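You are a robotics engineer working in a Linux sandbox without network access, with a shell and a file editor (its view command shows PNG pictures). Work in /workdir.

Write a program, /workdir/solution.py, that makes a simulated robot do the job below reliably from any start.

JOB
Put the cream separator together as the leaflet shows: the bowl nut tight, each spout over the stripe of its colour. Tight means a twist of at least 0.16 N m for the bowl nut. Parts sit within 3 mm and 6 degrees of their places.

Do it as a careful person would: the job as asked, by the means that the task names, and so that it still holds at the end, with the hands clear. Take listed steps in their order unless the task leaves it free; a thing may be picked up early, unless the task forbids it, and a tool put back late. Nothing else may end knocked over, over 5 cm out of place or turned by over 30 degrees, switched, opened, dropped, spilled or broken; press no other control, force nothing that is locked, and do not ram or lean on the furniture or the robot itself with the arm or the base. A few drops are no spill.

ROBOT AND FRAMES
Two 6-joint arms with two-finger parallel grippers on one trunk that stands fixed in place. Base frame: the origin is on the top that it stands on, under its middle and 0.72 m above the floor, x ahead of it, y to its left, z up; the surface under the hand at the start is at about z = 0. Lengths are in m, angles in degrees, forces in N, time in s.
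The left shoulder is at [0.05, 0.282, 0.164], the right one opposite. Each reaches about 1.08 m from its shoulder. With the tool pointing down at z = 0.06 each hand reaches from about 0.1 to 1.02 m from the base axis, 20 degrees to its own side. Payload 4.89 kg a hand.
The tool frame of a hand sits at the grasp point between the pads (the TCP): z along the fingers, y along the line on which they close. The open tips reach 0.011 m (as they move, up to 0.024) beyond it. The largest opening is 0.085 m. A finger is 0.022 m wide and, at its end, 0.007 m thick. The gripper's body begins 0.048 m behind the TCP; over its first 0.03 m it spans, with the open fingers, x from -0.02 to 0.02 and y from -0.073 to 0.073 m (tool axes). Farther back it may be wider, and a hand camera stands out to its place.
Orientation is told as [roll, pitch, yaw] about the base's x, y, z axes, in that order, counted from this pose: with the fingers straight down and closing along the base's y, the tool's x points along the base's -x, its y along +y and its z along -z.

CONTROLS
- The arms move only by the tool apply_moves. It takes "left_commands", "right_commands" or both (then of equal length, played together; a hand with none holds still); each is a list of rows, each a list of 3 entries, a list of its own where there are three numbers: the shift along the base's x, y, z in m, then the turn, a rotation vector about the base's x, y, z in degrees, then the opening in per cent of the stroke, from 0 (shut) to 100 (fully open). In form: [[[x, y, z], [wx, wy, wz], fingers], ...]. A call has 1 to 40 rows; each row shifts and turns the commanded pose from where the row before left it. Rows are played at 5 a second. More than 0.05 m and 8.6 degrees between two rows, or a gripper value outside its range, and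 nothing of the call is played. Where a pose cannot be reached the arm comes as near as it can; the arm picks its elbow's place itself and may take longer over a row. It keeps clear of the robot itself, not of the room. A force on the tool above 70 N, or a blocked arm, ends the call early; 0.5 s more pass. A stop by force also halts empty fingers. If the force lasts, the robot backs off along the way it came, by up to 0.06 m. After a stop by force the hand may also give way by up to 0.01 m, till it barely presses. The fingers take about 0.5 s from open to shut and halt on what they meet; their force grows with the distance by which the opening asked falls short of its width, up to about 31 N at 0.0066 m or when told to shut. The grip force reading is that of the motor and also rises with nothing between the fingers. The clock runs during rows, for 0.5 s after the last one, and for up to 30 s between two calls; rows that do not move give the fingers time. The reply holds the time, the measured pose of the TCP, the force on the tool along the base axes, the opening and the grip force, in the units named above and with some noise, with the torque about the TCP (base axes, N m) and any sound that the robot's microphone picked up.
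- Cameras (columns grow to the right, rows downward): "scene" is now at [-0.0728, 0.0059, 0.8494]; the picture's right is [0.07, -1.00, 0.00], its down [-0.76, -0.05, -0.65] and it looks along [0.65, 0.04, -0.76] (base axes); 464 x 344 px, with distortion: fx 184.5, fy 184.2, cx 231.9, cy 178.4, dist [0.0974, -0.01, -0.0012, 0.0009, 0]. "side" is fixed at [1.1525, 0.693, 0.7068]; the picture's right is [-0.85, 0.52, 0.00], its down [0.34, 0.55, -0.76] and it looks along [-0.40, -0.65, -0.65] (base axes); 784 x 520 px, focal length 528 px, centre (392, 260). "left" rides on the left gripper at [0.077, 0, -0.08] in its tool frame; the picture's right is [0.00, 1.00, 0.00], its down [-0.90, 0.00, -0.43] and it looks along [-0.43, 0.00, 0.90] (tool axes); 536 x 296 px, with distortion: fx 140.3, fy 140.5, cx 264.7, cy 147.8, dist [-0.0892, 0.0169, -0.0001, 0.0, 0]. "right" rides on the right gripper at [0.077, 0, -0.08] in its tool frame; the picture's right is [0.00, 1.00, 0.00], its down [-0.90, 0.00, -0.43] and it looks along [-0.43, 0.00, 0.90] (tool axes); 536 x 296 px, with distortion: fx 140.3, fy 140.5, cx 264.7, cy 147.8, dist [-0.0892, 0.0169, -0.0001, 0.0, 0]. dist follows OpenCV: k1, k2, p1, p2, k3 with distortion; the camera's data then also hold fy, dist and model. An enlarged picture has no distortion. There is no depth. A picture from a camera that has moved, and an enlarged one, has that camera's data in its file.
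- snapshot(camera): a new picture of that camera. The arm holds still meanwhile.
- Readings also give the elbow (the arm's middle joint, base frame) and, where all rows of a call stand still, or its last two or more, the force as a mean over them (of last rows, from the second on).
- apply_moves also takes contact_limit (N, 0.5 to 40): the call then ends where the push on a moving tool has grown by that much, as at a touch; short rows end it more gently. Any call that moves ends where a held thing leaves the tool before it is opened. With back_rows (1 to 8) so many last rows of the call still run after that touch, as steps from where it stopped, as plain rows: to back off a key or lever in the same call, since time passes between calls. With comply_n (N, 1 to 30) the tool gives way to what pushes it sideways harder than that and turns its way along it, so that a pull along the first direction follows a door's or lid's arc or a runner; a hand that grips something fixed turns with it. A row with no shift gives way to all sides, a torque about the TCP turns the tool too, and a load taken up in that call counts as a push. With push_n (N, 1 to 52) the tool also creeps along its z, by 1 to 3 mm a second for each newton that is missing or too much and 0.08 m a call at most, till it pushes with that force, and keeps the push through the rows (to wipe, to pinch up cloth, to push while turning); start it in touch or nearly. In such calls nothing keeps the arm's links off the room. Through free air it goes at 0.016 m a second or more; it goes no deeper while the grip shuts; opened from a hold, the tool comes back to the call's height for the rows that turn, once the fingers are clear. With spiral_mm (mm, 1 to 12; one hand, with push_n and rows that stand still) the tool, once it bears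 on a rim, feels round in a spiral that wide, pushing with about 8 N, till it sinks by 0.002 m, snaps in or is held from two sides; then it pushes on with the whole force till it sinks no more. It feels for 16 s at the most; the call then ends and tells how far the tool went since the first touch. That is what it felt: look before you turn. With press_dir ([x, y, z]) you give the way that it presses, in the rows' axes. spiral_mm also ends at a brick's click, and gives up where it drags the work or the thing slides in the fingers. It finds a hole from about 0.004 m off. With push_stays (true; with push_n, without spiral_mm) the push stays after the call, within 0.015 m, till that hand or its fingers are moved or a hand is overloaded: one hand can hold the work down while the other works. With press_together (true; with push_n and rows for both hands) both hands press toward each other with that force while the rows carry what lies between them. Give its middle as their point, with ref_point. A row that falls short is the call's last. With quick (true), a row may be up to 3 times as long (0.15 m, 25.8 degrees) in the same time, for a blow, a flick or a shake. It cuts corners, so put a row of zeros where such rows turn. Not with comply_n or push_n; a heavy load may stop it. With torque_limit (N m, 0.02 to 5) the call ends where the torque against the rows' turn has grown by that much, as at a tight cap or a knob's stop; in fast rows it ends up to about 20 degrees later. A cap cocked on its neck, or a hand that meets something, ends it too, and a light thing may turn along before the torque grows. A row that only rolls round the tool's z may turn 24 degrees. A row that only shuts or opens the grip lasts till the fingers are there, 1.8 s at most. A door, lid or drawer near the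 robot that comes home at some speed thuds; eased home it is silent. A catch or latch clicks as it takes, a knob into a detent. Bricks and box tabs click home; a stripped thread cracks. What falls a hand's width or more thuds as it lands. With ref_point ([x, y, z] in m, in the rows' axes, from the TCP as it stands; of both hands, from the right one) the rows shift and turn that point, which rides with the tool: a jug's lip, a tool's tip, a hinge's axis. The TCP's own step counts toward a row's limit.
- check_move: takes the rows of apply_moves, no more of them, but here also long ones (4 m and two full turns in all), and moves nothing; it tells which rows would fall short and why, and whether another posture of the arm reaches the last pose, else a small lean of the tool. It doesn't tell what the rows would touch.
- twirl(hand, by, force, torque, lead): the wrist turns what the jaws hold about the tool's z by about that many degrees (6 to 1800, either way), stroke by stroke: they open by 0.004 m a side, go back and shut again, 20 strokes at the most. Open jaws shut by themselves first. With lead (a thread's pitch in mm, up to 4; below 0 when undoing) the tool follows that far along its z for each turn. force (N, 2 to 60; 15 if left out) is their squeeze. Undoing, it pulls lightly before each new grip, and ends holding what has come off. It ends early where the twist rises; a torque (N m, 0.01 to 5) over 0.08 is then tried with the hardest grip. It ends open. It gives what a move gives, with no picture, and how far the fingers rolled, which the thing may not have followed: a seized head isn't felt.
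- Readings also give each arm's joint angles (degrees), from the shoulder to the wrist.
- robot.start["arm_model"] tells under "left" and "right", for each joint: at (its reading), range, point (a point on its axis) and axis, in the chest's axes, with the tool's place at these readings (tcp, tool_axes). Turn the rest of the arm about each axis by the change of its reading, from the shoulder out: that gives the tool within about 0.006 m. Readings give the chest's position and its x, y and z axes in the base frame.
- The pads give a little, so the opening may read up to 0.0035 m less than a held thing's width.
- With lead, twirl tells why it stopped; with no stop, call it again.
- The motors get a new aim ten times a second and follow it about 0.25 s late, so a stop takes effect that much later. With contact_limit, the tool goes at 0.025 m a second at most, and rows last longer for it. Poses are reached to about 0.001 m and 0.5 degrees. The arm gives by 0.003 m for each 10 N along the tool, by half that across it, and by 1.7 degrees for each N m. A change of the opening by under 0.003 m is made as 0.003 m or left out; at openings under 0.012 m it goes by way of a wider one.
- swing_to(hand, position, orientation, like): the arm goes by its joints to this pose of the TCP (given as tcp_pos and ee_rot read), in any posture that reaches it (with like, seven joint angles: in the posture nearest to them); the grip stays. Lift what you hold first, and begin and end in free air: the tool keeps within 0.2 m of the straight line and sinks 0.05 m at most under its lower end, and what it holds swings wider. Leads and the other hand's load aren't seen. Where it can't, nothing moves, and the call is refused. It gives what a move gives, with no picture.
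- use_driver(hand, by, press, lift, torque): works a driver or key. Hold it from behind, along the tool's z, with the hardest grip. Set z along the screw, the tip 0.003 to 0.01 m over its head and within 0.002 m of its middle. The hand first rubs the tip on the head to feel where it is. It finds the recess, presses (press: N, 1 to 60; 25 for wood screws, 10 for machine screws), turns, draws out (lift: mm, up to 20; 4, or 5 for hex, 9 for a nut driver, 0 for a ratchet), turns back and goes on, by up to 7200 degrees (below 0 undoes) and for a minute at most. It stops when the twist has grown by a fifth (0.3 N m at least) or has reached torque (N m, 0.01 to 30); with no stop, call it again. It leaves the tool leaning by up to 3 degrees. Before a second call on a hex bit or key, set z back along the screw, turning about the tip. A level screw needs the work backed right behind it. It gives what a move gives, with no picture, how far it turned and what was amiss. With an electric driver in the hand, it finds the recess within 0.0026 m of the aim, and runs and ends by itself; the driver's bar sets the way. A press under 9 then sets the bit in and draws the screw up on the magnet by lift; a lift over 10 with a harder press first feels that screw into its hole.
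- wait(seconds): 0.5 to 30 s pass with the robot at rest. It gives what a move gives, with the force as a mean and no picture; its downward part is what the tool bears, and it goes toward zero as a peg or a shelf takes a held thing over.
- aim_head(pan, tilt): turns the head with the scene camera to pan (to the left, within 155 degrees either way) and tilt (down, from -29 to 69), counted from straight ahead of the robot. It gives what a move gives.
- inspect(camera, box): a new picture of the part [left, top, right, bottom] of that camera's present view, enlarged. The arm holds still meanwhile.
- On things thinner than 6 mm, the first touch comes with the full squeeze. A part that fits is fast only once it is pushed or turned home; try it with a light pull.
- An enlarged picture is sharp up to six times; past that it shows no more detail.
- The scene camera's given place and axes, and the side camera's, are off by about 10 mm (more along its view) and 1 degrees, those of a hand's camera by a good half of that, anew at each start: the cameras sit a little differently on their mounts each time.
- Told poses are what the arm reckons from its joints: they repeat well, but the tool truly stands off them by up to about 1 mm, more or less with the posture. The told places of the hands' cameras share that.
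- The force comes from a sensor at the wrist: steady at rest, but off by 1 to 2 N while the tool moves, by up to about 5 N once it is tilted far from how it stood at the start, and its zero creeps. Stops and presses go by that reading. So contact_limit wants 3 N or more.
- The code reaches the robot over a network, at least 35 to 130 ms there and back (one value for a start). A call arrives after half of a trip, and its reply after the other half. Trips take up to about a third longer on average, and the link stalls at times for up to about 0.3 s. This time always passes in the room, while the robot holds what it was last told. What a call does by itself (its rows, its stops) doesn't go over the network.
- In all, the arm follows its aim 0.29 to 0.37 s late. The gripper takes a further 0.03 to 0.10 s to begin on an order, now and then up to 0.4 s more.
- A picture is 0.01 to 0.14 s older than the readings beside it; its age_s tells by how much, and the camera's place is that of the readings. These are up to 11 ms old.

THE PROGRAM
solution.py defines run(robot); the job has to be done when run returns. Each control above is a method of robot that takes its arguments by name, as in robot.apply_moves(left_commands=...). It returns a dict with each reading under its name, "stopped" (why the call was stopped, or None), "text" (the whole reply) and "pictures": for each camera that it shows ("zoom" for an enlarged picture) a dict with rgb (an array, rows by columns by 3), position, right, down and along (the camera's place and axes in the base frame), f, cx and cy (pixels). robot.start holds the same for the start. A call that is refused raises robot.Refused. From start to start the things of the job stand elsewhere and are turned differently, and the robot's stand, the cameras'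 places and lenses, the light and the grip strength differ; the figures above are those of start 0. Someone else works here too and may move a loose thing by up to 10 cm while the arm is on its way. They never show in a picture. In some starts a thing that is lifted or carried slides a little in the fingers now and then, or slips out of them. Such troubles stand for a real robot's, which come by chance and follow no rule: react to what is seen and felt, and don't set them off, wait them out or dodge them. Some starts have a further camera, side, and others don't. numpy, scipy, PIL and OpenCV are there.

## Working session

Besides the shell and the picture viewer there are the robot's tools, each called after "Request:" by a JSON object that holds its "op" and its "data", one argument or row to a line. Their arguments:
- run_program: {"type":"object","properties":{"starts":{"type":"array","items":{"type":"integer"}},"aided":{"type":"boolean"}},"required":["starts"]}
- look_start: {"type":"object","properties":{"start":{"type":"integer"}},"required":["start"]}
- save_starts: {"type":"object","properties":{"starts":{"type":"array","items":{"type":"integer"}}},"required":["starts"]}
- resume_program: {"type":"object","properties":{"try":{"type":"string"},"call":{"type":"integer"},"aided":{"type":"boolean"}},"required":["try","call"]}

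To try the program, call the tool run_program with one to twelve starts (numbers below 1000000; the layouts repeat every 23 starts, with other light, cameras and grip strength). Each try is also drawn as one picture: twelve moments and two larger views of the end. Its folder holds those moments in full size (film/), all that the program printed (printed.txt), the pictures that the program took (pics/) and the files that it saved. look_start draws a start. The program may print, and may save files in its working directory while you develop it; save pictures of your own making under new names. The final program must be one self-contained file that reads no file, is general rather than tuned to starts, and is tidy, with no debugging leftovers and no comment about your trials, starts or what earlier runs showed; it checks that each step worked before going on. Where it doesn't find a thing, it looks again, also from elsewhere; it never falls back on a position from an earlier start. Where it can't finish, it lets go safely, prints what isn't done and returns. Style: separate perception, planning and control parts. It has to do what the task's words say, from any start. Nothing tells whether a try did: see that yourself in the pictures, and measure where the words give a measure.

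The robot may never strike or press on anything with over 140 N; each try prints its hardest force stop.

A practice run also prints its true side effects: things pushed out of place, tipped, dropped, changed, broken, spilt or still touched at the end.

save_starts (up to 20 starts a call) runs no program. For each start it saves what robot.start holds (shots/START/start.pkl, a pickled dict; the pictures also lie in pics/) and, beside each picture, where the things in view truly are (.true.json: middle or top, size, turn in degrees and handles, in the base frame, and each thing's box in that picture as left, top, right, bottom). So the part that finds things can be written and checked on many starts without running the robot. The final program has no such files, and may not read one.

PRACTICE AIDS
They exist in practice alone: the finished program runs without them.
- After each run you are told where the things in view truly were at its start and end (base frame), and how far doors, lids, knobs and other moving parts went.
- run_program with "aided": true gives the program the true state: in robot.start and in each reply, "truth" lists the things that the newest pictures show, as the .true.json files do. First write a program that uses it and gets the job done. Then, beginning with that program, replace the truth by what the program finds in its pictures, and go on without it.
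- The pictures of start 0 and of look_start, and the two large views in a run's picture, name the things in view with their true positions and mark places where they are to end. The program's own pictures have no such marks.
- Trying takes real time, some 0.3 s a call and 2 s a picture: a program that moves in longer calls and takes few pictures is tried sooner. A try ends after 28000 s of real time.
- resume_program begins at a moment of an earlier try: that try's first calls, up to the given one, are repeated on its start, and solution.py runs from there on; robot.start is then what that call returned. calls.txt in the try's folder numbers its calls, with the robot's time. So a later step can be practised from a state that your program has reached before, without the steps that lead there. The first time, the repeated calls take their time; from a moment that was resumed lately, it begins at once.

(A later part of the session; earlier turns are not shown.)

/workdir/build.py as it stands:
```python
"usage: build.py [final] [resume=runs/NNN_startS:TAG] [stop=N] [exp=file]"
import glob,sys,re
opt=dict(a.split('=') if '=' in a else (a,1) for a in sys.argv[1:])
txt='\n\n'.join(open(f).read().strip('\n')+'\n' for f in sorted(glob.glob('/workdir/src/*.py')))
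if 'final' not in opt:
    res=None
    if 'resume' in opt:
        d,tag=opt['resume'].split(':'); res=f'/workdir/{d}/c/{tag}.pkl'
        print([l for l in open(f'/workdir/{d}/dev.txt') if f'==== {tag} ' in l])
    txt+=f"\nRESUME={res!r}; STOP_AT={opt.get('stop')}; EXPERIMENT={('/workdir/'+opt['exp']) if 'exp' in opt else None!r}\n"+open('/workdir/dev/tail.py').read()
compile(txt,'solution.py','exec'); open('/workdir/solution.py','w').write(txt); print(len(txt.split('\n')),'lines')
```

```bash
cd /workdir; cat src/75_crew.py src/70_hand.py
```

```text
# --------------------------------------------------------------------------- control: travelling and looking

SHOULDER_LOOKOUTS = (Pose((0.34, -0.15, 0.38), tool_axes(-100, 12)), Pose((0.36, -0.2, 0.36), tool_axes(-60, 0)))
LEAFLET_LOOKOUTS = (Pose((0.62, -0.28, 0.38), tool_axes(165, 15)), Pose((0.68, -0.22, 0.36), tool_axes(150, 20)))
BY_SHOULDER = Block((0.14, -0.42, 0.1), (0.30, -0.1, 0.16))
BY_LEAFLET = Block((0.35, -0.75, 0), (0.7, 0.1, 0.28))
TABLE = Block((0.46, -0.68, 0), (1.04, 0.55, 0.05))
STRIPS = (("right", -0.30, -0.44), ("right", -0.12, -0.12), ("left", 0.06, 0.06), ("left", 0.33, 0.33))
TILES = ((0.64, 0.34, 5, (0.62, 0.80)), (0.84, 0.30, 20, (0.90,)))
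CALIBRATION = ((0, 0.27), (-120, 0.17), (0, 0.16), (120, 0.17), (160, 0.25))


def square(spot, reach):
    """The region on the table within some reach of a spot."""
    return Block((spot[0] - reach, spot[1] - reach, 0), (spot[0] + reach, spot[1] + reach, 0.05))


class Crew:
    """The two hands on their ways through free space."""

    def __init__(self, robot, scene):
        readings = dict(robot.start)
        self.hands = {side: Hand(robot, side, readings) for side in OTHER}
        self.planner = Planner(scene, {side: hand.arm for side, hand in self.hands.items()})

    def travel(self, hand, goal, opening=None):
        """Takes a hand to a pose, or as low over it as there is room. Returns whether there was a way."""
        other = self.hands[OTHER[hand.side]]
        room, load = self.planner.beside(other.side, other.pose).room(hand.side, hand.thing), hand.load
        width, opening = (hand.width, hand.opening) if opening is None else (opening, opening)
        end = room.above(goal, {width}, load)
        for origin in (hand.pose, hand.haven) if gap(hand.pose.p, hand.haven.p) < 0.05 else (hand.pose,):
            start = room.above(origin, {hand.width, width}, load)
            corners = start and end and room.route(start, end, width, load)
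            if corners:
                if hand.pose.apart(start) > 0.001:
                    hand.go(start, step=0.02)
                hand.fingers(opening)
                hand.go(*corners)
                hand.haven = end
                return True
        return False

    def is_parked(self, side):
        return np.linalg.norm(self.hands[side].pose.p - PARKS[side].p) < 0.005

    def park(self, side):
        return self.is_parked(side) or self.travel(self.hands[side], PARKS[side])

    def bring(self, side, goal, opening=STROKE):
        """Parks the other hand and takes this one to a pose. Returns whether there was a way."""
        return self.park(OTHER[side]) and self.travel(self.hands[side], goal, opening)


class Scout:
    """Takes the pictures that keep the scene up to date."""

    def __init__(self, crew, scene):
        self.crew, self.scene = crew, scene

    def views_from(self, side, lookout, *groups):
        return self.crew.hands[side].pictures(*groups) if self.crew.bring(side, lookout) else []

    def views_of(self, points, target, distance, turned, sides=OTHER, pitch=0):
        """A picture of some points, by the hand that looks down best on a target; none if neither gets there."""
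        offers = []
        for side in sides:
            vantage = self.crew.planner.room(side).vantage(self.crew.hands[side].told_camera, target, distance, turned, pitch)
            if vantage:
                offers.append((vantage[1] + 15 * self.crew.is_parked(side), side, vantage[0]))
        views = (self.views_from(side, tool, points) for _, side, tool in sorted(offers))
        return next(filter(None, views), [])

    def views_round(self, region, distance, turns):
        """Pictures of a region (a block) from several sides."""
        target = (region.low + region.high) / 2
        return [view for turned in turns for view in self.views_of(region.corners, target, distance, turned)]

    def survey(self, offset=0.0):
        """Pictures of the whole table, for each hand."""
        views = {side: [] for side in OTHER}
        for (side, y, strip), (x, z, pitch, tiles) in product(STRIPS, TILES):
            groups = [Block((tile - 0.11, strip - 0.19, 0), (tile + 0.11, strip + 0.19, 0.05)).corners for tile in tiles]
            views[side] += self.views_from(side, Pose((x, y + offset, z), tool_axes(0, pitch)), *groups)
        return views

    def find_furniture(self):
        """Finds what stands in the right arm's way, and returns the pictures of the dasher and of the leaflet."""
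        dasher_views, leaflet_views = [], []
        for lookout in SHOULDER_LOOKOUTS:
            dasher_views += self.views_from("right", lookout, BY_SHOULDER.corners)
            if self.scene.mark_dasher(dasher_views, BY_SHOULDER):
                break
        for lookout in LEAFLET_LOOKOUTS:
            leaflet_views += self.views_from("right", lookout, BY_LEAFLET.corners)
            if self.scene.mark_leaflet(leaflet_views):
                return dasher_views, leaflet_views
        raise Trouble("the leaflet does not stand in sight, and may lie on the parts")

    def calibrate(self, hand):
        """Finds how a hand's camera sits, from pictures of the stand; returns those."""
        stand, views = self.scene.stack[0], []
        points = drum(stand.pose.p - UP * 0.005, 0.085, 0.09)
        for turned, distance in CALIBRATION:
            views += self.views_of(points, stand.pose.p + UP * 0.07, distance, turned, [hand.side])
        if len(views) < 3:
            raise Trouble(f"the {hand.side} hand cannot look at the stand from all sides")
        hand.mount, stand.pose = calibrate(views, BASE, stand.pose, hand.mount)
        return views

    def take_stock(self):
        """Finds the furniture, the stand with its stripes, and the parts."""
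        scene, hands = self.scene, self.crew.hands
        for hand in hands.values():
            hand.unfold()
            hand.rise(0.39 - hand.pose.p[2])
        dasher_views, leaflet_views = self.find_furniture()
        views = {side: [] for side in OTHER}
        for offset in (0.0, 0.05):
            views = {side: views[side] + more for side, more in self.survey(offset).items()}
            if scene.mark_stand(views["left"] + views["right"], TABLE):
                break
        else:
            raise Trouble("the stand is not in sight")
        close = []
        for hand in hands.values():
            close += self.calibrate(hand)
            scene.centre += scene.stack[0].pose.p / len(hands)
        for side, group in (*views.items(), ("right", dasher_views + leaflet_views)):
            for view in group:
                view.mount(hands[side].mount)
        scene.mark_dasher(dasher_views, BY_SHOULDER)
        scene.mark_leaflet(leaflet_views)
        views = views["left"] + views["right"]
        scene.add_waiting(views, ON_BOARD, TABLE)
        scene.mark_board(views)
        for kind in filter(scene.lacks, (*ON_BOARD, stopper)):
            self.discover(kind, views, Block(scene.board.p + PLANK.low - [0.09, 0, 0], scene.board.p + PLANK.high))
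        scene.stripes = find_stripes(close, scene.stack[0].pose, scene.solids())
        for turned in (60, -60, 150):
            if not scene.stripes:
                close += self.views_of(scene.stack[0].points, scene.stack[0].middle, 0.2, turned)
                scene.stripes = find_stripes(close, scene.stack[0].pose, scene.solids())
        if not scene.stripes:
            raise Trouble("the stripes on the stand cannot be made out")

    def single_out(self, thing, views, region):
        """Whether a close look at one of its likeliest places in a region shows a lost thing."""
        for guess in self.scene.strays(views, thing, region)[:3]:
            middle = guess.pose.out(thing.kind.body.middle)
            close = self.views_round(square(middle, thing.kind.shape.radius + 0.012), 0.19, (0, 120))
            for found in self.scene.strays(close + views, thing, square(middle, 0.02))[:1]:
                if found.support > 1.5 * SEEN and found.count > 3 * ENOUGH_EDGE:
                    thing.pose, thing.lost = found.pose, False
                    return True
        return False

    def discover(self, kind, views, region):
        """Looks in a region for a thing that has not been seen yet."""
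        thing = Thing(kind, self.scene.board, lost=True)
        if self.single_out(thing, views, region):
            self.scene.add(thing)

    def find(self, thing):
        """Looks for a lost thing: round its last place from several sides, then all over the table."""
        near = square(thing.middle, 0.14)
        if gap(thing.middle, self.scene.stack[0].middle) > 0.06:
            thing.pose = thing.pose.raised(BOARD - thing.points[:, 2].min())
        views = self.views_round(near, 0.28, (0, 120, -120))
        if len(thing.misses_here) > 1 or not self.single_out(thing, views, near):
            self.single_out(thing, sum(self.survey().values(), views), TABLE)
        for other in self.scene.neighbours(thing, 0.12):
            other.lost = self.scene.confirm(views, other) is False

    def is_seated(self, thing, step, hand=None):
        """Whether pictures show a thing on its seat; it then counts to the stack. A hand that has just set it
        there looks first."""
        seat = self.scene.seat(step)
        points = seat.out(thing.kind.shape.skin)
        points = np.vstack([points, points + UP * 0.01])
        views = hand.pictures(points) if hand else []
        if views and self.scene.take_seat(views, thing, step):
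            return True
        for turned in (90, -90, 0):
            thing.pose, thing.lost = seat, True
            views += self.views_of(points, seat.out(thing.kind.shape.middle), 0.22, turned, pitch=25)
            if len(views) > 1 and self.scene.take_seat(views, thing, step):
                return True
        return False

    def recover(self, step):
        """Looks for the things that are lost or were never seen. Returns whether the step's part has fallen
        onto its seat; one of several alike is looked for on the table first."""
        if self.scene.lacks(step.kind):
            self.discover(step.kind, sum(self.survey(0.05).values(), []), TABLE)
        sought = []
        while thing := next((thing for thing in self.scene.loose if thing.lost and thing not in sought), None):
            sought.append(thing)
            by_seat = thing.kind is step.kind and gap(thing.pose.p, self.scene.seat(step).p) < 0.04
            if by_seat and thing.kind.count > 1:
                self.find(thing)
            if by_seat and thing.lost and self.is_seated(thing, step):
                return True
            if thing.lost:
                self.find(thing)
        return False

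    def check(self, hand, thing):
        """Sets a thing's place right by a close picture; it must still be there."""
        if self.scene.confirm(hand.pictures(thing.points), thing) is False:
            thing.lost = True
            raise Trouble(f"the {thing.kind.name} is not where it was")

    def check_round(self, hand, thing):
        """Makes sure, from where a hand is, that the things round a thing have not been moved."""
        views = hand.pictures(drum(thing.middle * [1, 1, 0], 0.18, 0.05))
        for other in self.scene.neighbours(thing, 0.19):
            place = other.pose
            if self.scene.confirm(views, other) is False and self.scene.confirm(hand.pictures(other.points), other) is False:
                other.lost = True
                raise Trouble(f"the {other.kind.name} has been moved")
            if other.pose.apart(place) < 0.004:
                other.pose = place
# --------------------------------------------------------------------------- control: one hand

TOUCH = 4.0


class Trouble(Exception):
    """Something went otherwise than planned."""


class Hand:
    """An arm with its gripper and camera. While it holds a thing, held is that thing's pose in the tool's frame.
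    Its haven is where its last free travel ended."""

    def __init__(self, robot, side, readings):
        self.robot, self.side, self.readings = robot, side, readings
        self.arm = Arm(readings["arm_model"][side], np.array(readings["chest position"]))
        self.lens = readings["pictures"][side]
        self.told_camera = self.pose.inverse() * View(self.lens).told
        self.mount, self.opening, self.haven = Pose(), STROKE, self.pose
        self.thing = self.held = self.way = None

    def reading(self, name):
        return np.array(self.readings[f"{self.side}_{name}"])

    @property
    def pose(self):
        turned = Rotation.from_euler("xyz", self.reading("ee_rot"), degrees=True).as_matrix()
        return Pose(self.reading("tcp_pos"), turned @ DOWN)

    @property
    def width(self):
        return float(self.reading("gripper_width"))

    @property
    def load(self):
        return load_points(self.thing.kind.shape, self.held) if self.thing else None

    def call(self, control, **arguments):
        try:
            reply = getattr(self.robot, control)(**arguments)
        except self.robot.Refused as refusal:
            raise Trouble(f"the robot refused {control}: {refusal}") from refusal
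        self.readings.update(reply)
        if self.thing:
            self.thing.pose = self.pose * self.held
        return reply

    def send(self, poses, **limits):
        rows = [[(b.p - a.p).tolist(), Rotation.from_matrix(b.R @ a.R.T).as_rotvec(degrees=True).tolist(),
                 100 * self.opening / STROKE] for a, b in zip(poses, poses[1:])]
        return self.call("apply_moves", **{f"{self.side}_commands": rows}, **limits)

    @property
    def leans(self):
        return any("leant" in line and self.side in line for line in self.readings["text"].splitlines())

    def shy_back(self, poses):
        """Goes back along the poses that the hand came by, and gives the arm a wider berth from now on."""
        reached = int(np.argmin([self.pose.apart(pose) for pose in poses]))
        self.send([self.pose, *self.path(poses[reached::-1], 0.05, 0)[:40]])
        self.arm.berth += 0.005

    def play(self, path, **limits):
        """Moves through the poses of a path, one to a row. Returns whether a limit ended it."""
        poses = [self.pose, *path]
        for first in range(0, len(path), 40):
            leant, stretch = self.leans, poses[first:first + 41]
            reply = self.send(stretch, **limits)
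            if self.thing and not self.grips(self.way.grip, 0.005):
                thing, self.thing = self.thing, None
                thing.lost = True
                raise Trouble(f"the {thing.kind.name} slipped out of the fingers")
            if self.leans and not leant:
                self.shy_back(stretch)
                raise Trouble(f"the {self.side} arm brushed against something")
            if reply["stopped"] and limits and "asked" in reply["stopped"]:
                return True
            if reply["stopped"] or "out of reach" in reply["text"]:
                raise Trouble(f"the {self.side} arm stopped short: {reply['stopped'] or 'out of reach'}")
        return False

    def path(self, goals, step, pause):
        """The poses along straight lines from goal to goal, with some rows at rest at each corner."""
        path = [self.pose]
        for goal in goals:
            path += path[-1:] * pause * (len(path) > 1) + self.arm.glide(path[-1], goal, step)
        return path[1:] + path[-1:]

    def go(self, *goals, step=0.045):
        self.play(self.path(goals, step, 2))

    def feel(self, *goals):
        """Moves slowly, and returns whether it touched something on its way."""
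        return self.play(self.path(goals, 0.005, 1), contact_limit=TOUCH)

    def rise(self, height):
        self.go(self.pose.raised(height), step=0.02)

    def unfold(self):
        """Swings an arm that is in an odd posture into the usual one."""
        for angles in self.arm.unfolding(self.reading("joint angles")):
            tool = self.arm.tool_at(angles)
            orientation = Rotation.from_matrix(tool.R @ DOWN).as_euler("xyz", degrees=True)
            with suppress(Trouble):
                self.call("swing_to", hand=self.side, position=tool.p.tolist(), orientation=orientation.tolist(),
                          like=angles.tolist())
        if len(self.arm.unfolding(self.reading("joint angles"))):
            raise Trouble(f"the {self.side} arm cannot leave its posture")

    def roll(self, degrees, lead=0.0, step=20, axis=UP, **limits):
        """Turns about an axis, going along it by a lead for each turn. Returns whether a limit ended it."""
        start, count = self.pose, int(abs(degrees) / step - 1e-6) + 1
        path = [Pose(start.p + axis * lead * turned / 360, spin(axis * np.radians(turned)) @ start.R)
                for turned in np.linspace(0, degrees, count + 1)[1:]]
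        return self.play(path, **limits)

    def back_off(self, distance):
        self.go(self.pose.shifted(-self.pose.axis * distance), step=0.02)

    def fingers(self, opening):
        if opening != self.opening:
            self.opening = opening
            self.play([self.pose])

    def grips(self, grip, tolerance=0.003):
        """Whether the fingers stand as they do on a part in that grip. Spread ones give, and tell nothing."""
        return grip.spreads or max(0.0015, grip.width - tolerance - 0.001) < self.width < grip.width + tolerance

    @property
    def twist(self):
        """The torque with which the tool is turned back about the upright."""
        return float(self.reading("moment")[2])

    def pictures(self, *groups):
        """An enlarged picture of each group of points that is in the camera's view."""
        views = []
        for points in groups:
            q = (self.pose * self.told_camera * self.mount).into(points)
            flat, (k1, k2) = q[:, :2] / np.maximum(q[:, 2:], 0.02), self.lens.get("dist", (0, 0))[:2]
            square = np.minimum((flat ** 2).sum(1, keepdims=True), 5)
            uv = flat * (1 + k1 * square + k2 * square ** 2) * self.lens["f"] + [self.lens["cx"], self.lens["cy"]]
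            size = np.shape(self.lens["rgb"])[1::-1]
            low, high = np.clip(uv.min(0) - 5, 0, size), np.clip(uv.max(0) + 6, 0, size)
            if (high - low).min() >= 10 and q[:, 2].max() > 0.02:
                reply = self.call("inspect", camera=self.side, box=[int(x) for x in (*low, *high)])
                views.append(View(reply["pictures"]["zoom"], self.mount, self.pose, self.width))
        return views
```

```bash
cd /workdir; python3 build.py; pgrep -af mc.py
```

```text
2551 lines
```

Request:
{"op": "run_program", "data": {
  "starts": [21,44,105,82],
  "aided": true
}}

```text
start 21: the program ran to its end; ended at 955 s after 518 calls; force stops 0; side effects: none; picture: runs/034_start21/film.png
truly, at the start (base frame, m): bowl foot middle [0.701, -0.361, 0.058], turned 90.0 degrees; brass distributor middle [0.788, -0.329, 0.039], turned -154.0 degrees; cone disc middle [0.971, -0.585, 0.03], turned 90.0 degrees; cone disc middle [0.971, -0.495, 0.03], turned 90.0 degrees; rubber ring middle [0.706, -0.586, 0.025], turned 90.0 degrees; cone disc middle [0.971, -0.405, 0.03], turned 90.0 degrees; cone disc middle [0.886, -0.585, 0.03], turned 90.0 degrees; cone disc middle [0.886, -0.495, 0.03], turned 90.0 degrees; bowl hood middle [0.706, -0.471, 0.042], turned 90.0 degrees; cone disc middle [0.886, -0.405, 0.03], turned 90.0 degrees; cone disc middle [0.801, -0.585, 0.03], turned 90.0 degrees; cone disc middle [0.801, -0.495, 0.03], turned 90.0 degrees; milk tank middle [0.73, 0.19, 0.05], turned 112.0 degrees; green top cone middle [0.801, -0.406, 0.036], turned 90.0 degrees; blue milk spout middle [0.81, -0.061, 0.053], turned 0.0 degrees; tap stopper middle [0.614, -0.079, 0.042], turned -34.0 degrees
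truly, at the end (base frame, m): bowl foot middle [0.771, -0.21, 0.134], turned 85.0 degrees; brass distributor middle [0.771, -0.211, 0.135], turned -159.0 degrees; cone disc middle [0.771, -0.211, 0.138], turned 84.0 degrees; cone disc middle [0.771, -0.211, 0.129], turned 84.0 degrees; rubber ring middle [0.771, -0.211, 0.104], turned 89.0 degrees; cone disc middle [0.771, -0.211, 0.119], turned 85.0 degrees; cone disc middle [0.771, -0.211, 0.135], turned 84.0 degrees; cone disc middle [0.771, -0.211, 0.125], turned 86.0 degrees; bowl hood middle [0.772, -0.211, 0.139], turned 88.0 degrees; cone disc middle [0.771, -0.211, 0.116], turned 85.0 degrees; cone disc middle [0.771, -0.211, 0.132], turned 84.0 degrees; cone disc middle [0.771, -0.211, 0.122], turned 85.0 degrees; milk tank middle [0.771, -0.211, 0.266], turned 109.0 degrees; green top cone middle [0.771, -0.211, 0.147], turned 84.0 degrees; blue milk spout middle [0.773, -0.245, 0.123], turned -88.0 degrees; tap stopper middle [0.771, -0.21, 0.278], turned -34.0 degrees
The separator is together.
dev: 518 calls, 955 s, cpu 148

start 44: the program ran to its end; ended at 1104 s after 568 calls; force stops 0; side effects: none; picture: runs/034_start44/film.png
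truly, at the start (base frame, m): bowl foot middle [0.701, -0.361, 0.058], turned 90.0 degrees; brass distributor middle [0.788, -0.329, 0.039], turned -154.0 degrees; cone disc middle [0.971, -0.585, 0.03], turned 90.0 degrees; cone disc middle [0.971, -0.495, 0.03], turned 90.0 degrees; rubber ring middle [0.706, -0.586, 0.025], turned 90.0 degrees; cone disc middle [0.971, -0.405, 0.03], turned 90.0 degrees; cone disc middle [0.886, -0.585, 0.03], turned 90.0 degrees; cone disc middle [0.886, -0.495, 0.03], turned 90.0 degrees; bowl hood middle [0.706, -0.471, 0.042], turned 90.0 degrees; cone disc middle [0.886, -0.405, 0.03], turned 90.0 degrees; cone disc middle [0.801, -0.585, 0.03], turned 90.0 degrees; cone disc middle [0.801, -0.495, 0.03], turned 90.0 degrees; milk tank middle [0.73, 0.19, 0.05], turned 112.0 degrees; green top cone middle [0.801, -0.406, 0.036], turned 90.0 degrees; blue milk spout middle [0.81, -0.061, 0.053], turned 0.0 degrees; tap stopper middle [0.614, -0.079, 0.042], turned -34.0 degrees
truly, at the end (base frame, m): bowl foot middle [0.771, -0.21, 0.134], turned 89.0 degrees; brass distributor middle [0.771, -0.211, 0.135], turned -165.0 degrees; cone disc middle [0.771, -0.211, 0.138], turned 89.0 degrees; cone disc middle [0.771, -0.211, 0.129], turned 89.0 degrees; rubber ring middle [0.771, -0.211, 0.104], turned 90.0 degrees; cone disc middle [0.771, -0.211, 0.119], turned 89.0 degrees; cone disc middle [0.77, -0.211, 0.135], turned 88.0 degrees; cone disc middle [0.77, -0.211, 0.125], turned 89.0 degrees; bowl hood middle [0.771, -0.211, 0.139], turned 89.0 degrees; cone disc middle [0.771, -0.211, 0.116], turned 89.0 degrees; cone disc middle [0.77, -0.211, 0.132], turned 89.0 degrees; cone disc middle [0.771, -0.211, 0.122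], turned 90.0 degrees; milk tank middle [0.772, -0.211, 0.266], turned 108.0 degrees; green top cone middle [0.771, -0.21, 0.147], turned 89.0 degrees; blue milk spout middle [0.773, -0.245, 0.123], turned -88.0 degrees; tap stopper middle [0.772, -0.212, 0.278], turned -35.0 degrees
fitting the distributor: the distributor slipped out of the fingers
fitting the yellow spout: the yellow spout slipped out of the fingers
The separator is together.
dev: 568 calls, 1104 s, cpu 198

start 105: the program ran to its end; ended at 2395 s after 908 calls; force stops 0; side effects: none; picture: runs/034_start105/film.png
truly, at the start (base frame, m): bowl foot middle [0.651, -0.161, 0.058], turned 90.0 degrees; brass distributor middle [0.817, -0.132, 0.039], turned -84.0 degrees; cone disc middle [0.921, -0.385, 0.03], turned 90.0 degrees; cone disc middle [0.921, -0.295, 0.03], turned 90.0 degrees; rubber ring middle [0.656, -0.385, 0.025], turned 90.0 degrees; cone disc middle [0.921, -0.205, 0.03], turned 90.0 degrees; cone disc middle [0.836, -0.385, 0.03], turned 90.0 degrees; cone disc middle [0.836, -0.295, 0.03], turned 90.0 degrees; bowl hood middle [0.656, -0.271, 0.042], turned 90.0 degrees; cone disc middle [0.836, -0.205, 0.03], turned 90.0 degrees; cone disc middle [0.751, -0.385, 0.03], turned 90.0 degrees; cone disc middle [0.751, -0.295, 0.03], turned 90.0 degrees; milk tank middle [0.71, 0.43, 0.05], turned 168.0 degrees; green top cone middle [0.751, -0.205, 0.036], turned 90.0 degrees; blue milk spout middle [0.76, 0.139, 0.053], turned 0.0 degrees; tap stopper middle [0.537, 0.03, 0.042], turned -133.0 degrees
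truly, at the end (base frame, m): bowl foot middle [0.721, -0.01, 0.134], turned 88.0 degrees; brass distributor middle [0.721, -0.009, 0.135], turned -87.0 degrees; cone disc middle [0.722, -0.009, 0.138], turned 87.0 degrees; cone disc middle [0.721, -0.009, 0.129], turned 87.0 degrees; rubber ring middle [0.721, -0.01, 0.104], turned 99.0 degrees; cone disc middle [0.722, -0.009, 0.119], turned 88.0 degrees; cone disc middle [0.722, -0.009, 0.135], turned 87.0 degrees; cone disc middle [0.721, -0.01, 0.125], turned 88.0 degrees; bowl hood middle [0.721, -0.01, 0.139], turned 88.0 degrees; cone disc middle [0.722, -0.01, 0.116], turned 88.0 degrees; cone disc middle [0.721, -0.009, 0.132], turned 87.0 degrees; cone disc middle [0.721, -0.01, 0.122], turned 88.0 degrees; milk tank middle [0.71, 0.43, 0.05], turned 168.0 degrees; green top cone middle [0.721, -0.008, 0.147], turned 85.0 degrees; blue milk spout middle [0.777, 0.126, 0.047], turned -17.0 degrees; tap stopper middle [0.537, 0.03, 0.042], turned -133.0 degrees
fitting the cone disc: the bowl hood has been moved
fitting the blue spout: the blue spout slipped out of the fingers
fitting the blue spout: it is not in sight
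fitting the blue spout: it is not in sight
fitting the blue spout: it is not in sight
fitting the blue spout: it is not in sight
fitting the blue spout: it is not in sight
fitting the blue spout: it is not in sight
fitting the blue spout: it is not in sight
fitting the blue spout: it is not in sight
fitting the blue spout: it is not in sight
fitting the blue spout: it is not in sight
fitting the blue spout: it is not in sight
fitting the blue spout: it is not in sight
fitting the blue spout: it is not in sight
fitting the blue spout: it is not in sight
Giving up: fitting the blue spout failed again and again
Not done: the blue spout is not fitted; the yellow spout is not fitted; the float chamber is not fitted; the float is not fitted; the milk tank is not fitted; the stopper is not fitted.
dev: 908 calls, 2395 s, cpu 1606

start 82: the program ran to its end; ended at 921 s after 512 calls; force stops 0; side effects: none; picture: runs/034_start82/film.png
truly, at the start (base frame, m): bowl foot middle [0.651, -0.161, 0.058], turned 90.0 degrees; brass distributor middle [0.817, -0.132, 0.039], turned -84.0 degrees; cone disc middle [0.921, -0.385, 0.03], turned 90.0 degrees; cone disc middle [0.921, -0.295, 0.03], turned 90.0 degrees; rubber ring middle [0.656, -0.385, 0.025], turned 90.0 degrees; cone disc middle [0.921, -0.205, 0.03], turned 90.0 degrees; cone disc middle [0.836, -0.385, 0.03], turned 90.0 degrees; cone disc middle [0.836, -0.295, 0.03], turned 90.0 degrees; bowl hood middle [0.656, -0.271, 0.042], turned 90.0 degrees; cone disc middle [0.836, -0.205, 0.03], turned 90.0 degrees; cone disc middle [0.751, -0.385, 0.03], turned 90.0 degrees; cone disc middle [0.751, -0.295, 0.03], turned 90.0 degrees; milk tank middle [0.71, 0.43, 0.05], turned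 168.0 degrees; green top cone middle [0.751, -0.205, 0.036], turned 90.0 degrees; blue milk spout middle [0.76, 0.139, 0.053], turned 0.0 degrees; tap stopper middle [0.537, 0.03, 0.042], turned -133.0 degrees
truly, at the end (base frame, m): bowl foot middle [0.721, -0.01, 0.134], turned 87.0 degrees; brass distributor middle [0.722, -0.01, 0.135], turned -88.0 degrees; cone disc middle [0.722, -0.009, 0.138], turned 87.0 degrees; cone disc middle [0.722, -0.009, 0.129], turned 89.0 degrees; rubber ring middle [0.721, -0.01, 0.104], turned 100.0 degrees; cone disc middle [0.722, -0.01, 0.119], turned 86.0 degrees; cone disc middle [0.722, -0.01, 0.135], turned 88.0 degrees; cone disc middle [0.722, -0.01, 0.125], turned 87.0 degrees; bowl hood middle [0.721, -0.011, 0.139], turned 87.0 degrees; cone disc middle [0.722, -0.01, 0.116], turned 86.0 degrees; cone disc middle [0.722, -0.01, 0.132], turned 89.0 degrees; cone disc middle [0.722, -0.01, 0.122], turned 87.0 degrees; milk tank middle [0.72, -0.01, 0.266], turned 138.0 degrees; green top cone middle [0.721, -0.01, 0.147], turned 78.0 degrees; blue milk spout middle [0.722, -0.045, 0.123], turned -89.0 degrees; tap stopper middle [0.721, -0.01, 0.278], turned -135.0 degrees
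The separator is together.
dev: 512 calls, 921 s, cpu 146
```

```bash
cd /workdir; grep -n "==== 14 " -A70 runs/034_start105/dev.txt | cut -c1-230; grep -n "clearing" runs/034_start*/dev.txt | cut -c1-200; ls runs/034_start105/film
```

```text
441: 387  713.8 ==== 14 fitting the blue spout
442- 387  713.8 fitting yellow spout left [-71. -10.  -0.]>[-60. -10.   0.] from (894.4,373.1,10.9) t0>0 drop 0.000 c0.0,0.0 [0.6s]
443- 387  713.8 fitting float chamber left [ 75. -20.   0.]>[ 60. -20.   0.] from (906.9,162.5,10.8) t0>0 drop 0.000 c0.0,0.0 [0.4s]
444- 387  713.8 fitting float left [-45.  20.  -0.]>[-45.  20.  -0.] from (907.7,46.6,7.4) t0>0 drop 0.000 c0.0,0.0 [0.4s]
445- 387  713.8 fitting milk tank left [90. 10.  0.]>[60. 10. -0.] from (711.0,429.8,8.9) t0>0 drop 0.000 c0.4,0.0 [1.0s]
446- 387  713.8 fitting stopper left [-60.  45.  -0.]>[-60.  45.  -0.] from (538.2,29.0,0.0) t0>0 drop 0.000 c0.0,0.0 [0.9s]
447- 387  713.8 fitting blue spout left [ 29. -10.   0.]>[-60. -10.  -0.] from (726.5,138.8,10.2) t0>0 drop 0.000 c0.0,0.4 [6.8s]
448- 388  725.1     l 2 (715.3,-3.2,215.4) [-51.   74.9   0.1] w85.3 F[-3.7, -1.1, -3.3] Mz0.5 
449- 389  726.6     l 1 (715.3,-3.2,215.3) [-51.   74.9   0.1] w16.6 F[-3.4, -1.5, -2.9] Mz0.51 
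450- 390  731.1     l 19 (751.9,98.2,216.1) [29.1 -9.8  0.1] w16.6 F[-0.1, -1.0, -0.3] Mz-0.02 
451- 391  731.1   L153 confirm MILK_SPOUT s0.77 n604 d(0.5,1.1,-1.0) a0.0 tilt0.0 yaw-0.9 | true(-0.4,0.6,0.6) tilt 0 yaw 0.0
452- 392  731.1   L154 confirm HOLDER s0.70 n73 d(2.4,1.4,-1.2) a0.0 tilt0.0
453- 392  731.1   L155 confirm CHAMBER s0.28 n24 d(4.4,-3.3,0.3) a0.0 tilt0.0
454- 392  731.1 confirm float chamber None [0.0s]
455- 393  736.4     l 21c (751.8,101.3,131.8) [ 29.  -10.   -0.4] w16.6 F[0.5, 0.2, 0.0] Mz0.02 
456- 394  736.4   L156 confirm MILK_SPOUT s0.76 n468 d(-0.1,0.1,-0.0) a0.0 tilt0.0 yaw-1.0 | true(-0.3,0.5,0.6) tilt 0 yaw 0.0
457- 395  739.0     l 8c (751.9,100.3,110.4) [ 29.1 -10.3   0.3] w16.6 F[0.2, -0.3, -0.2] Mz0.0 
458- 396  740.1     l 1 (751.9,100.4,110.5) [ 29.1 -10.3   0.2] w4.3 F[0.0, -0.1, -0.1] Mz0.0 
459- 397  742.2     l 7 (751.9,99.9,216.2) [ 29.1 -10.3   0.3] w0.0 F[0.1, 0.0, -0.8] Mz0.0 STOP stopped in row 7 (left hand): the held thing left the tool; the commanded pose is now the measured one
460- 397  742.2 !!!! the blue spout slipped out of the fingers
461- 398  743.7     l 1 (751.9,100.0,216.1) [ 29.1 -10.3   0.3] w85.3 F[0.0, -0.5, -0.6] Mz-0.02 
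462- 399  745.8     l 7 (730.4,139.3,215.5) [-12.2   0.2  -0.2] w85.3 F[0.4, -0.1, -0.2] Mz0.0 
463- 401  750.0     l 17 (724.3,142.5,215.4) [ 1.079e+02 -1.000e-01  2.000e-01] w85.3 F[0.9, 0.3, -0.7] Mz-0.01 
464- 403  757.1     l 32 (724.1,136.5,215.2) [-131.9   -0.    -0.2] w85.3 F[0.0, 0.4, -0.5] Mz-0.01 
465- 404  757.1 strays L157 blue spout 3v s0.17 n901 (725.4,135.8,23.1) tilt 19 | true(5.0,-8.8,-5.6) tilt 90 yaw -17.0 [18.2s]
466- 405  779.4     l 16 (766.1,128.1,128.2) [-12.6  -0.3   0. ] w85.3 F[0.0, 0.3, 0.5] Mz0.0 
467- 407  783.5     l 17 (731.1,160.1,128.5) [1.077e+02 3.000e-01 1.000e-01] w85.3 F[0.8, 0.2, 0.1] Mz0.0 
468- 408  783.5 strays L158 blue spout 5v s0.15 n1670 (755.6,145.0,21.8) tilt 14 | true(59.8,2.6,-8.0) tilt 90 yaw -17.0 [5.4s]
469- 409  792.7     l 15 (448.6,319.8,429.7) [ 0.1 -0.2  0.1] w85.3 F[0.3, 0.5, -0.8] Mz0.01 
470- 410  794.0     r 1 (450.1,-289.0,430.0) [-0.   0.1 -0.4] w85.3 F[-0.6, 0.4, -1.3] Mz-0.03 
471- 411  795.9     r 6 (640.1,-299.8,339.7) [0.  4.8 0.1] w85.3 F[-0.1, -0.4, -0.6] Mz-0.01 
472- 414  797.9     r 6 (840.4,-299.8,300.1) [-0.1 20.  -0.1] w85.3 F[-1.4, -0.9, -0.6] Mz0.04 
473- 416  800.3     r 8 (639.5,-120.0,340.7) [0.1 5.3 0.2] w85.3 F[-1.1, 0.3, -0.9] Mz-0.02 
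474- 419  802.3     r 6 (840.4,-119.7,299.8) [-0.  19.7 -0.1] w85.3 F[-2.3, -1.0, -1.4] Mz0.02 
475- 421  805.3     r 11 (450.3,-289.6,429.7) [ 0.2  0.3 -0.2] w85.3 F[-0.5, -0.1, -1.3] Mz-0.03 
476- 422  807.8     l 9 (640.7,59.9,339.7) [0.  5.  0.1] w85.3 F[-0.1, 0.4, 0.1] Mz0.0 
477- 425  809.8     l 6 (840.0,60.4,300.3) [ 0.  20.2 -0.3] w85.3 F[-0.8, 0.8, -0.5] Mz-0.03 
478- 427  812.4     l 9 (640.2,329.7,340.3) [-0.3  5.  -0.1] w85.3 F[0.2, 0.3, -0.2] Mz-0.02 
479- 430  814.4     l 6 (840.4,329.8,299.7) [ 0.1 19.9  0.3] w85.3 F[-1.6, 0.3, -0.1] Mz-0.01 
480- 431  814.4 strays L159 blue spout 15v s0.14 n1995 (754.7,127.1,22.3) tilt 17 | true(61.9,-23.8,-6.3) tilt 90 yaw -17.0 [66.6s]
481- 432  846.7     l 8 (770.5,128.3,129.1) [-12.3   0.1  -0.1] w85.3 F[0.1, 0.9, 0.1] Mz0.01 
482- 434  850.7     l 16 (734.1,160.4,129.5) [ 1.078e+02 -0.000e+00 -1.000e-01] w85.3 F[0.3, 0.6, -0.4] Mz-0.01 
483- 435  850.7 strays L160 blue spout 17v s0.12 n3018 (740.8,106.5,33.9) tilt 30 | true(36.2,-32.0,-6.8) tilt 90 yaw -17.0 [8.9s]
484- 435  850.7   L161 confirm HOLDER s0.72 n207 d(1.6,0.6,0.2) a0.0 tilt0.0
485- 435  850.7 fitting yellow spout left [-71. -10.  -0.]>[-60. -10.   0.] from (894.4,373.1,10.9) t0>0 drop 0.000 c0.0,0.0 [0.5s]
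486- 435  850.7 fitting float chamber left [ 75. -20.   0.]>[ 60. -20.   0.] from (906.9,162.5,10.8) t0>0 drop 0.000 c0.0,0.0 [0.4s]
487- 435  850.7 fitting float left [-45.  20.  -0.]>[-45.  20.  -0.] from (907.7,46.6,7.4) t0>0 drop 0.000 c0.0,0.0 [0.3s]
488- 435  850.7 fitting milk tank left [90. 10.  0.]>[60. 10. -0.] from (711.0,429.8,8.9) t0>0 drop 0.000 c0.4,0.0 [0.9s]
489- 435  850.7 fitting stopper left [-60.  45.  -0.]>[-60.  45.  -0.] from (538.2,29.0,0.0) t0>0 drop 0.000 c0.0,0.0 [0.8s]
490- 435  850.7 !!!! it is not in sight
491- 436  866.5     l 16 (730.7,139.0,215.3) [-12.3  -0.1   0.4] w85.3 F[-0.1, 0.9, -0.3] Mz0.01 
492- 438  870.7     l 17 (724.9,144.5,214.8) [ 1.08e+02  0.00e+00 -1.00e-01] w85.3 F[0.3, -0.1, -0.2] Mz0.01 
493- 440  877.9     l 32 (724.9,134.9,214.9) [-132.4    0.2   -0.4] w85.3 F[0.1, 0.8, -0.7] Mz0.0 
494- 441  877.9 strays L162 blue spout 3v s0.16 n944 (757.4,164.8,39.5) tilt 31 | true(45.3,6.4,-11.3) tilt 90 yaw -17.0 [12.4s]
495- 442  894.5     l 17 (773.0,138.8,127.8) [-11.6  -0.4   0.2] w85.3 F[0.2, 0.4, 0.0] Mz-0.02 
496- 444  898.7     l 17 (737.8,171.3,130.0) [1.087e+02 2.000e-01 1.000e-01] w85.3 F[-0.1, -0.1, -0.2] Mz0.01 
497- 445  898.7 strays L163 blue spout 5v s0.15 n1907 (740.9,107.7,33.3) tilt 29 | true(35.5,-32.7,-7.3) tilt 90 yaw -17.0 [5.4s]
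498- 446  907.9     l 15 (449.0,319.4,429.3) [ 0.1  0.1 -0.3] w85.3 F[0.0, 0.3, -0.1] Mz0.0 
499- 447  909.8     r 6 (639.8,-300.5,340.5) [-0.2  5.   0.3] w85.3 F[-1.2, 0.1, -0.4] Mz-0.03 
500- 450  911.9     r 6 (839.8,-300.1,299.4) [-0.2 19.8 -0.1] w85.3 F[-1.6, -0.9, -0.6] Mz0.06 
501- 452  914.2     r 8 (640.2,-119.5,340.5) [-0.   5.3 -0.1] w85.3 F[-0.8, -0.9, -0.7] Mz0.01 
502- 455  916.2     r 6 (840.4,-120.9,299.5) [ 0.3 19.9 -0.1] w85.3 F[-1.6, 0.1, -0.3] Mz-0.03 
503- 457  919.2     r 11 (449.9,-289.7,430.8) [-0.1  0.1  0.1] w85.3 F[-0.5, 0.2, 0.3] Mz-0.03 
504- 458  921.7     l 9 (639.2,60.3,339.3) [ 0.3  5.  -0. ] w85.3 F[-1.3, 0.6, -0.6] Mz-0.02 
505- 461  923.8     l 6 (840.1,60.7,300.3) [-0.1 19.9  0.1] w85.3 F[-1.3, 0.3, 0.0] Mz0.0 
506- 463  926.4     l 9 (640.7,329.5,340.5) [-0.3  5.1  0. ] w85.3 F[-0.5, 0.0, -0.2] Mz0.0 
507- 466  928.4     l 6 (840.5,330.7,299.5) [ 0.1 20.  -0.1] w85.3 F[-1.8, 0.3, -0.2] Mz-0.03 
508- 467  928.4 strays L164 blue spout 15v s0.15 n2000 (755.0,127.1,22.9) tilt 17 | true(61.8,-23.5,-6.9) tilt 90 yaw -17.0 [75.4s]
509- 468  960.7     l 8 (770.0,127.3,129.2) [-12.   -0.2   0. ] w85.3 F[0.1, 0.3, -0.3] Mz0.0 
510- 470  964.8     l 16 (735.5,159.2,129.4) [ 1.076e+02  1.000e-01 -1.000e-01] w85.3 F[-0.1, -0.3, 0.0] Mz-0.01 
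511- 471  964.8 strays L165 blue spout 17v  [9.9s]
runs/034_start21/dev.txt:356: 308  544.3 clearing milk tank right [15. 10.  0.]>[15. 10. -0.] from (729.8,190.2,9.1) t0>0 drop 0.000 c0.0,0.0 [4.1s]
runs/034_start44/dev.txt:389: 332  603.0 clearing milk tank right [15. 10.  0.]>[15. 10. -0.] from (728.7,191.7,9.6) t0>0 drop 0.000 c0.0,0.0 [4.2s]
00_0s.png
01_53s.png
02_130s.png
03_217s.png
04_343s.png
05_536s.png
06_736s.png
07_1077s.png
08_1358s.png
09_1709s.png
10_2024s.png
11_2395s.png
```

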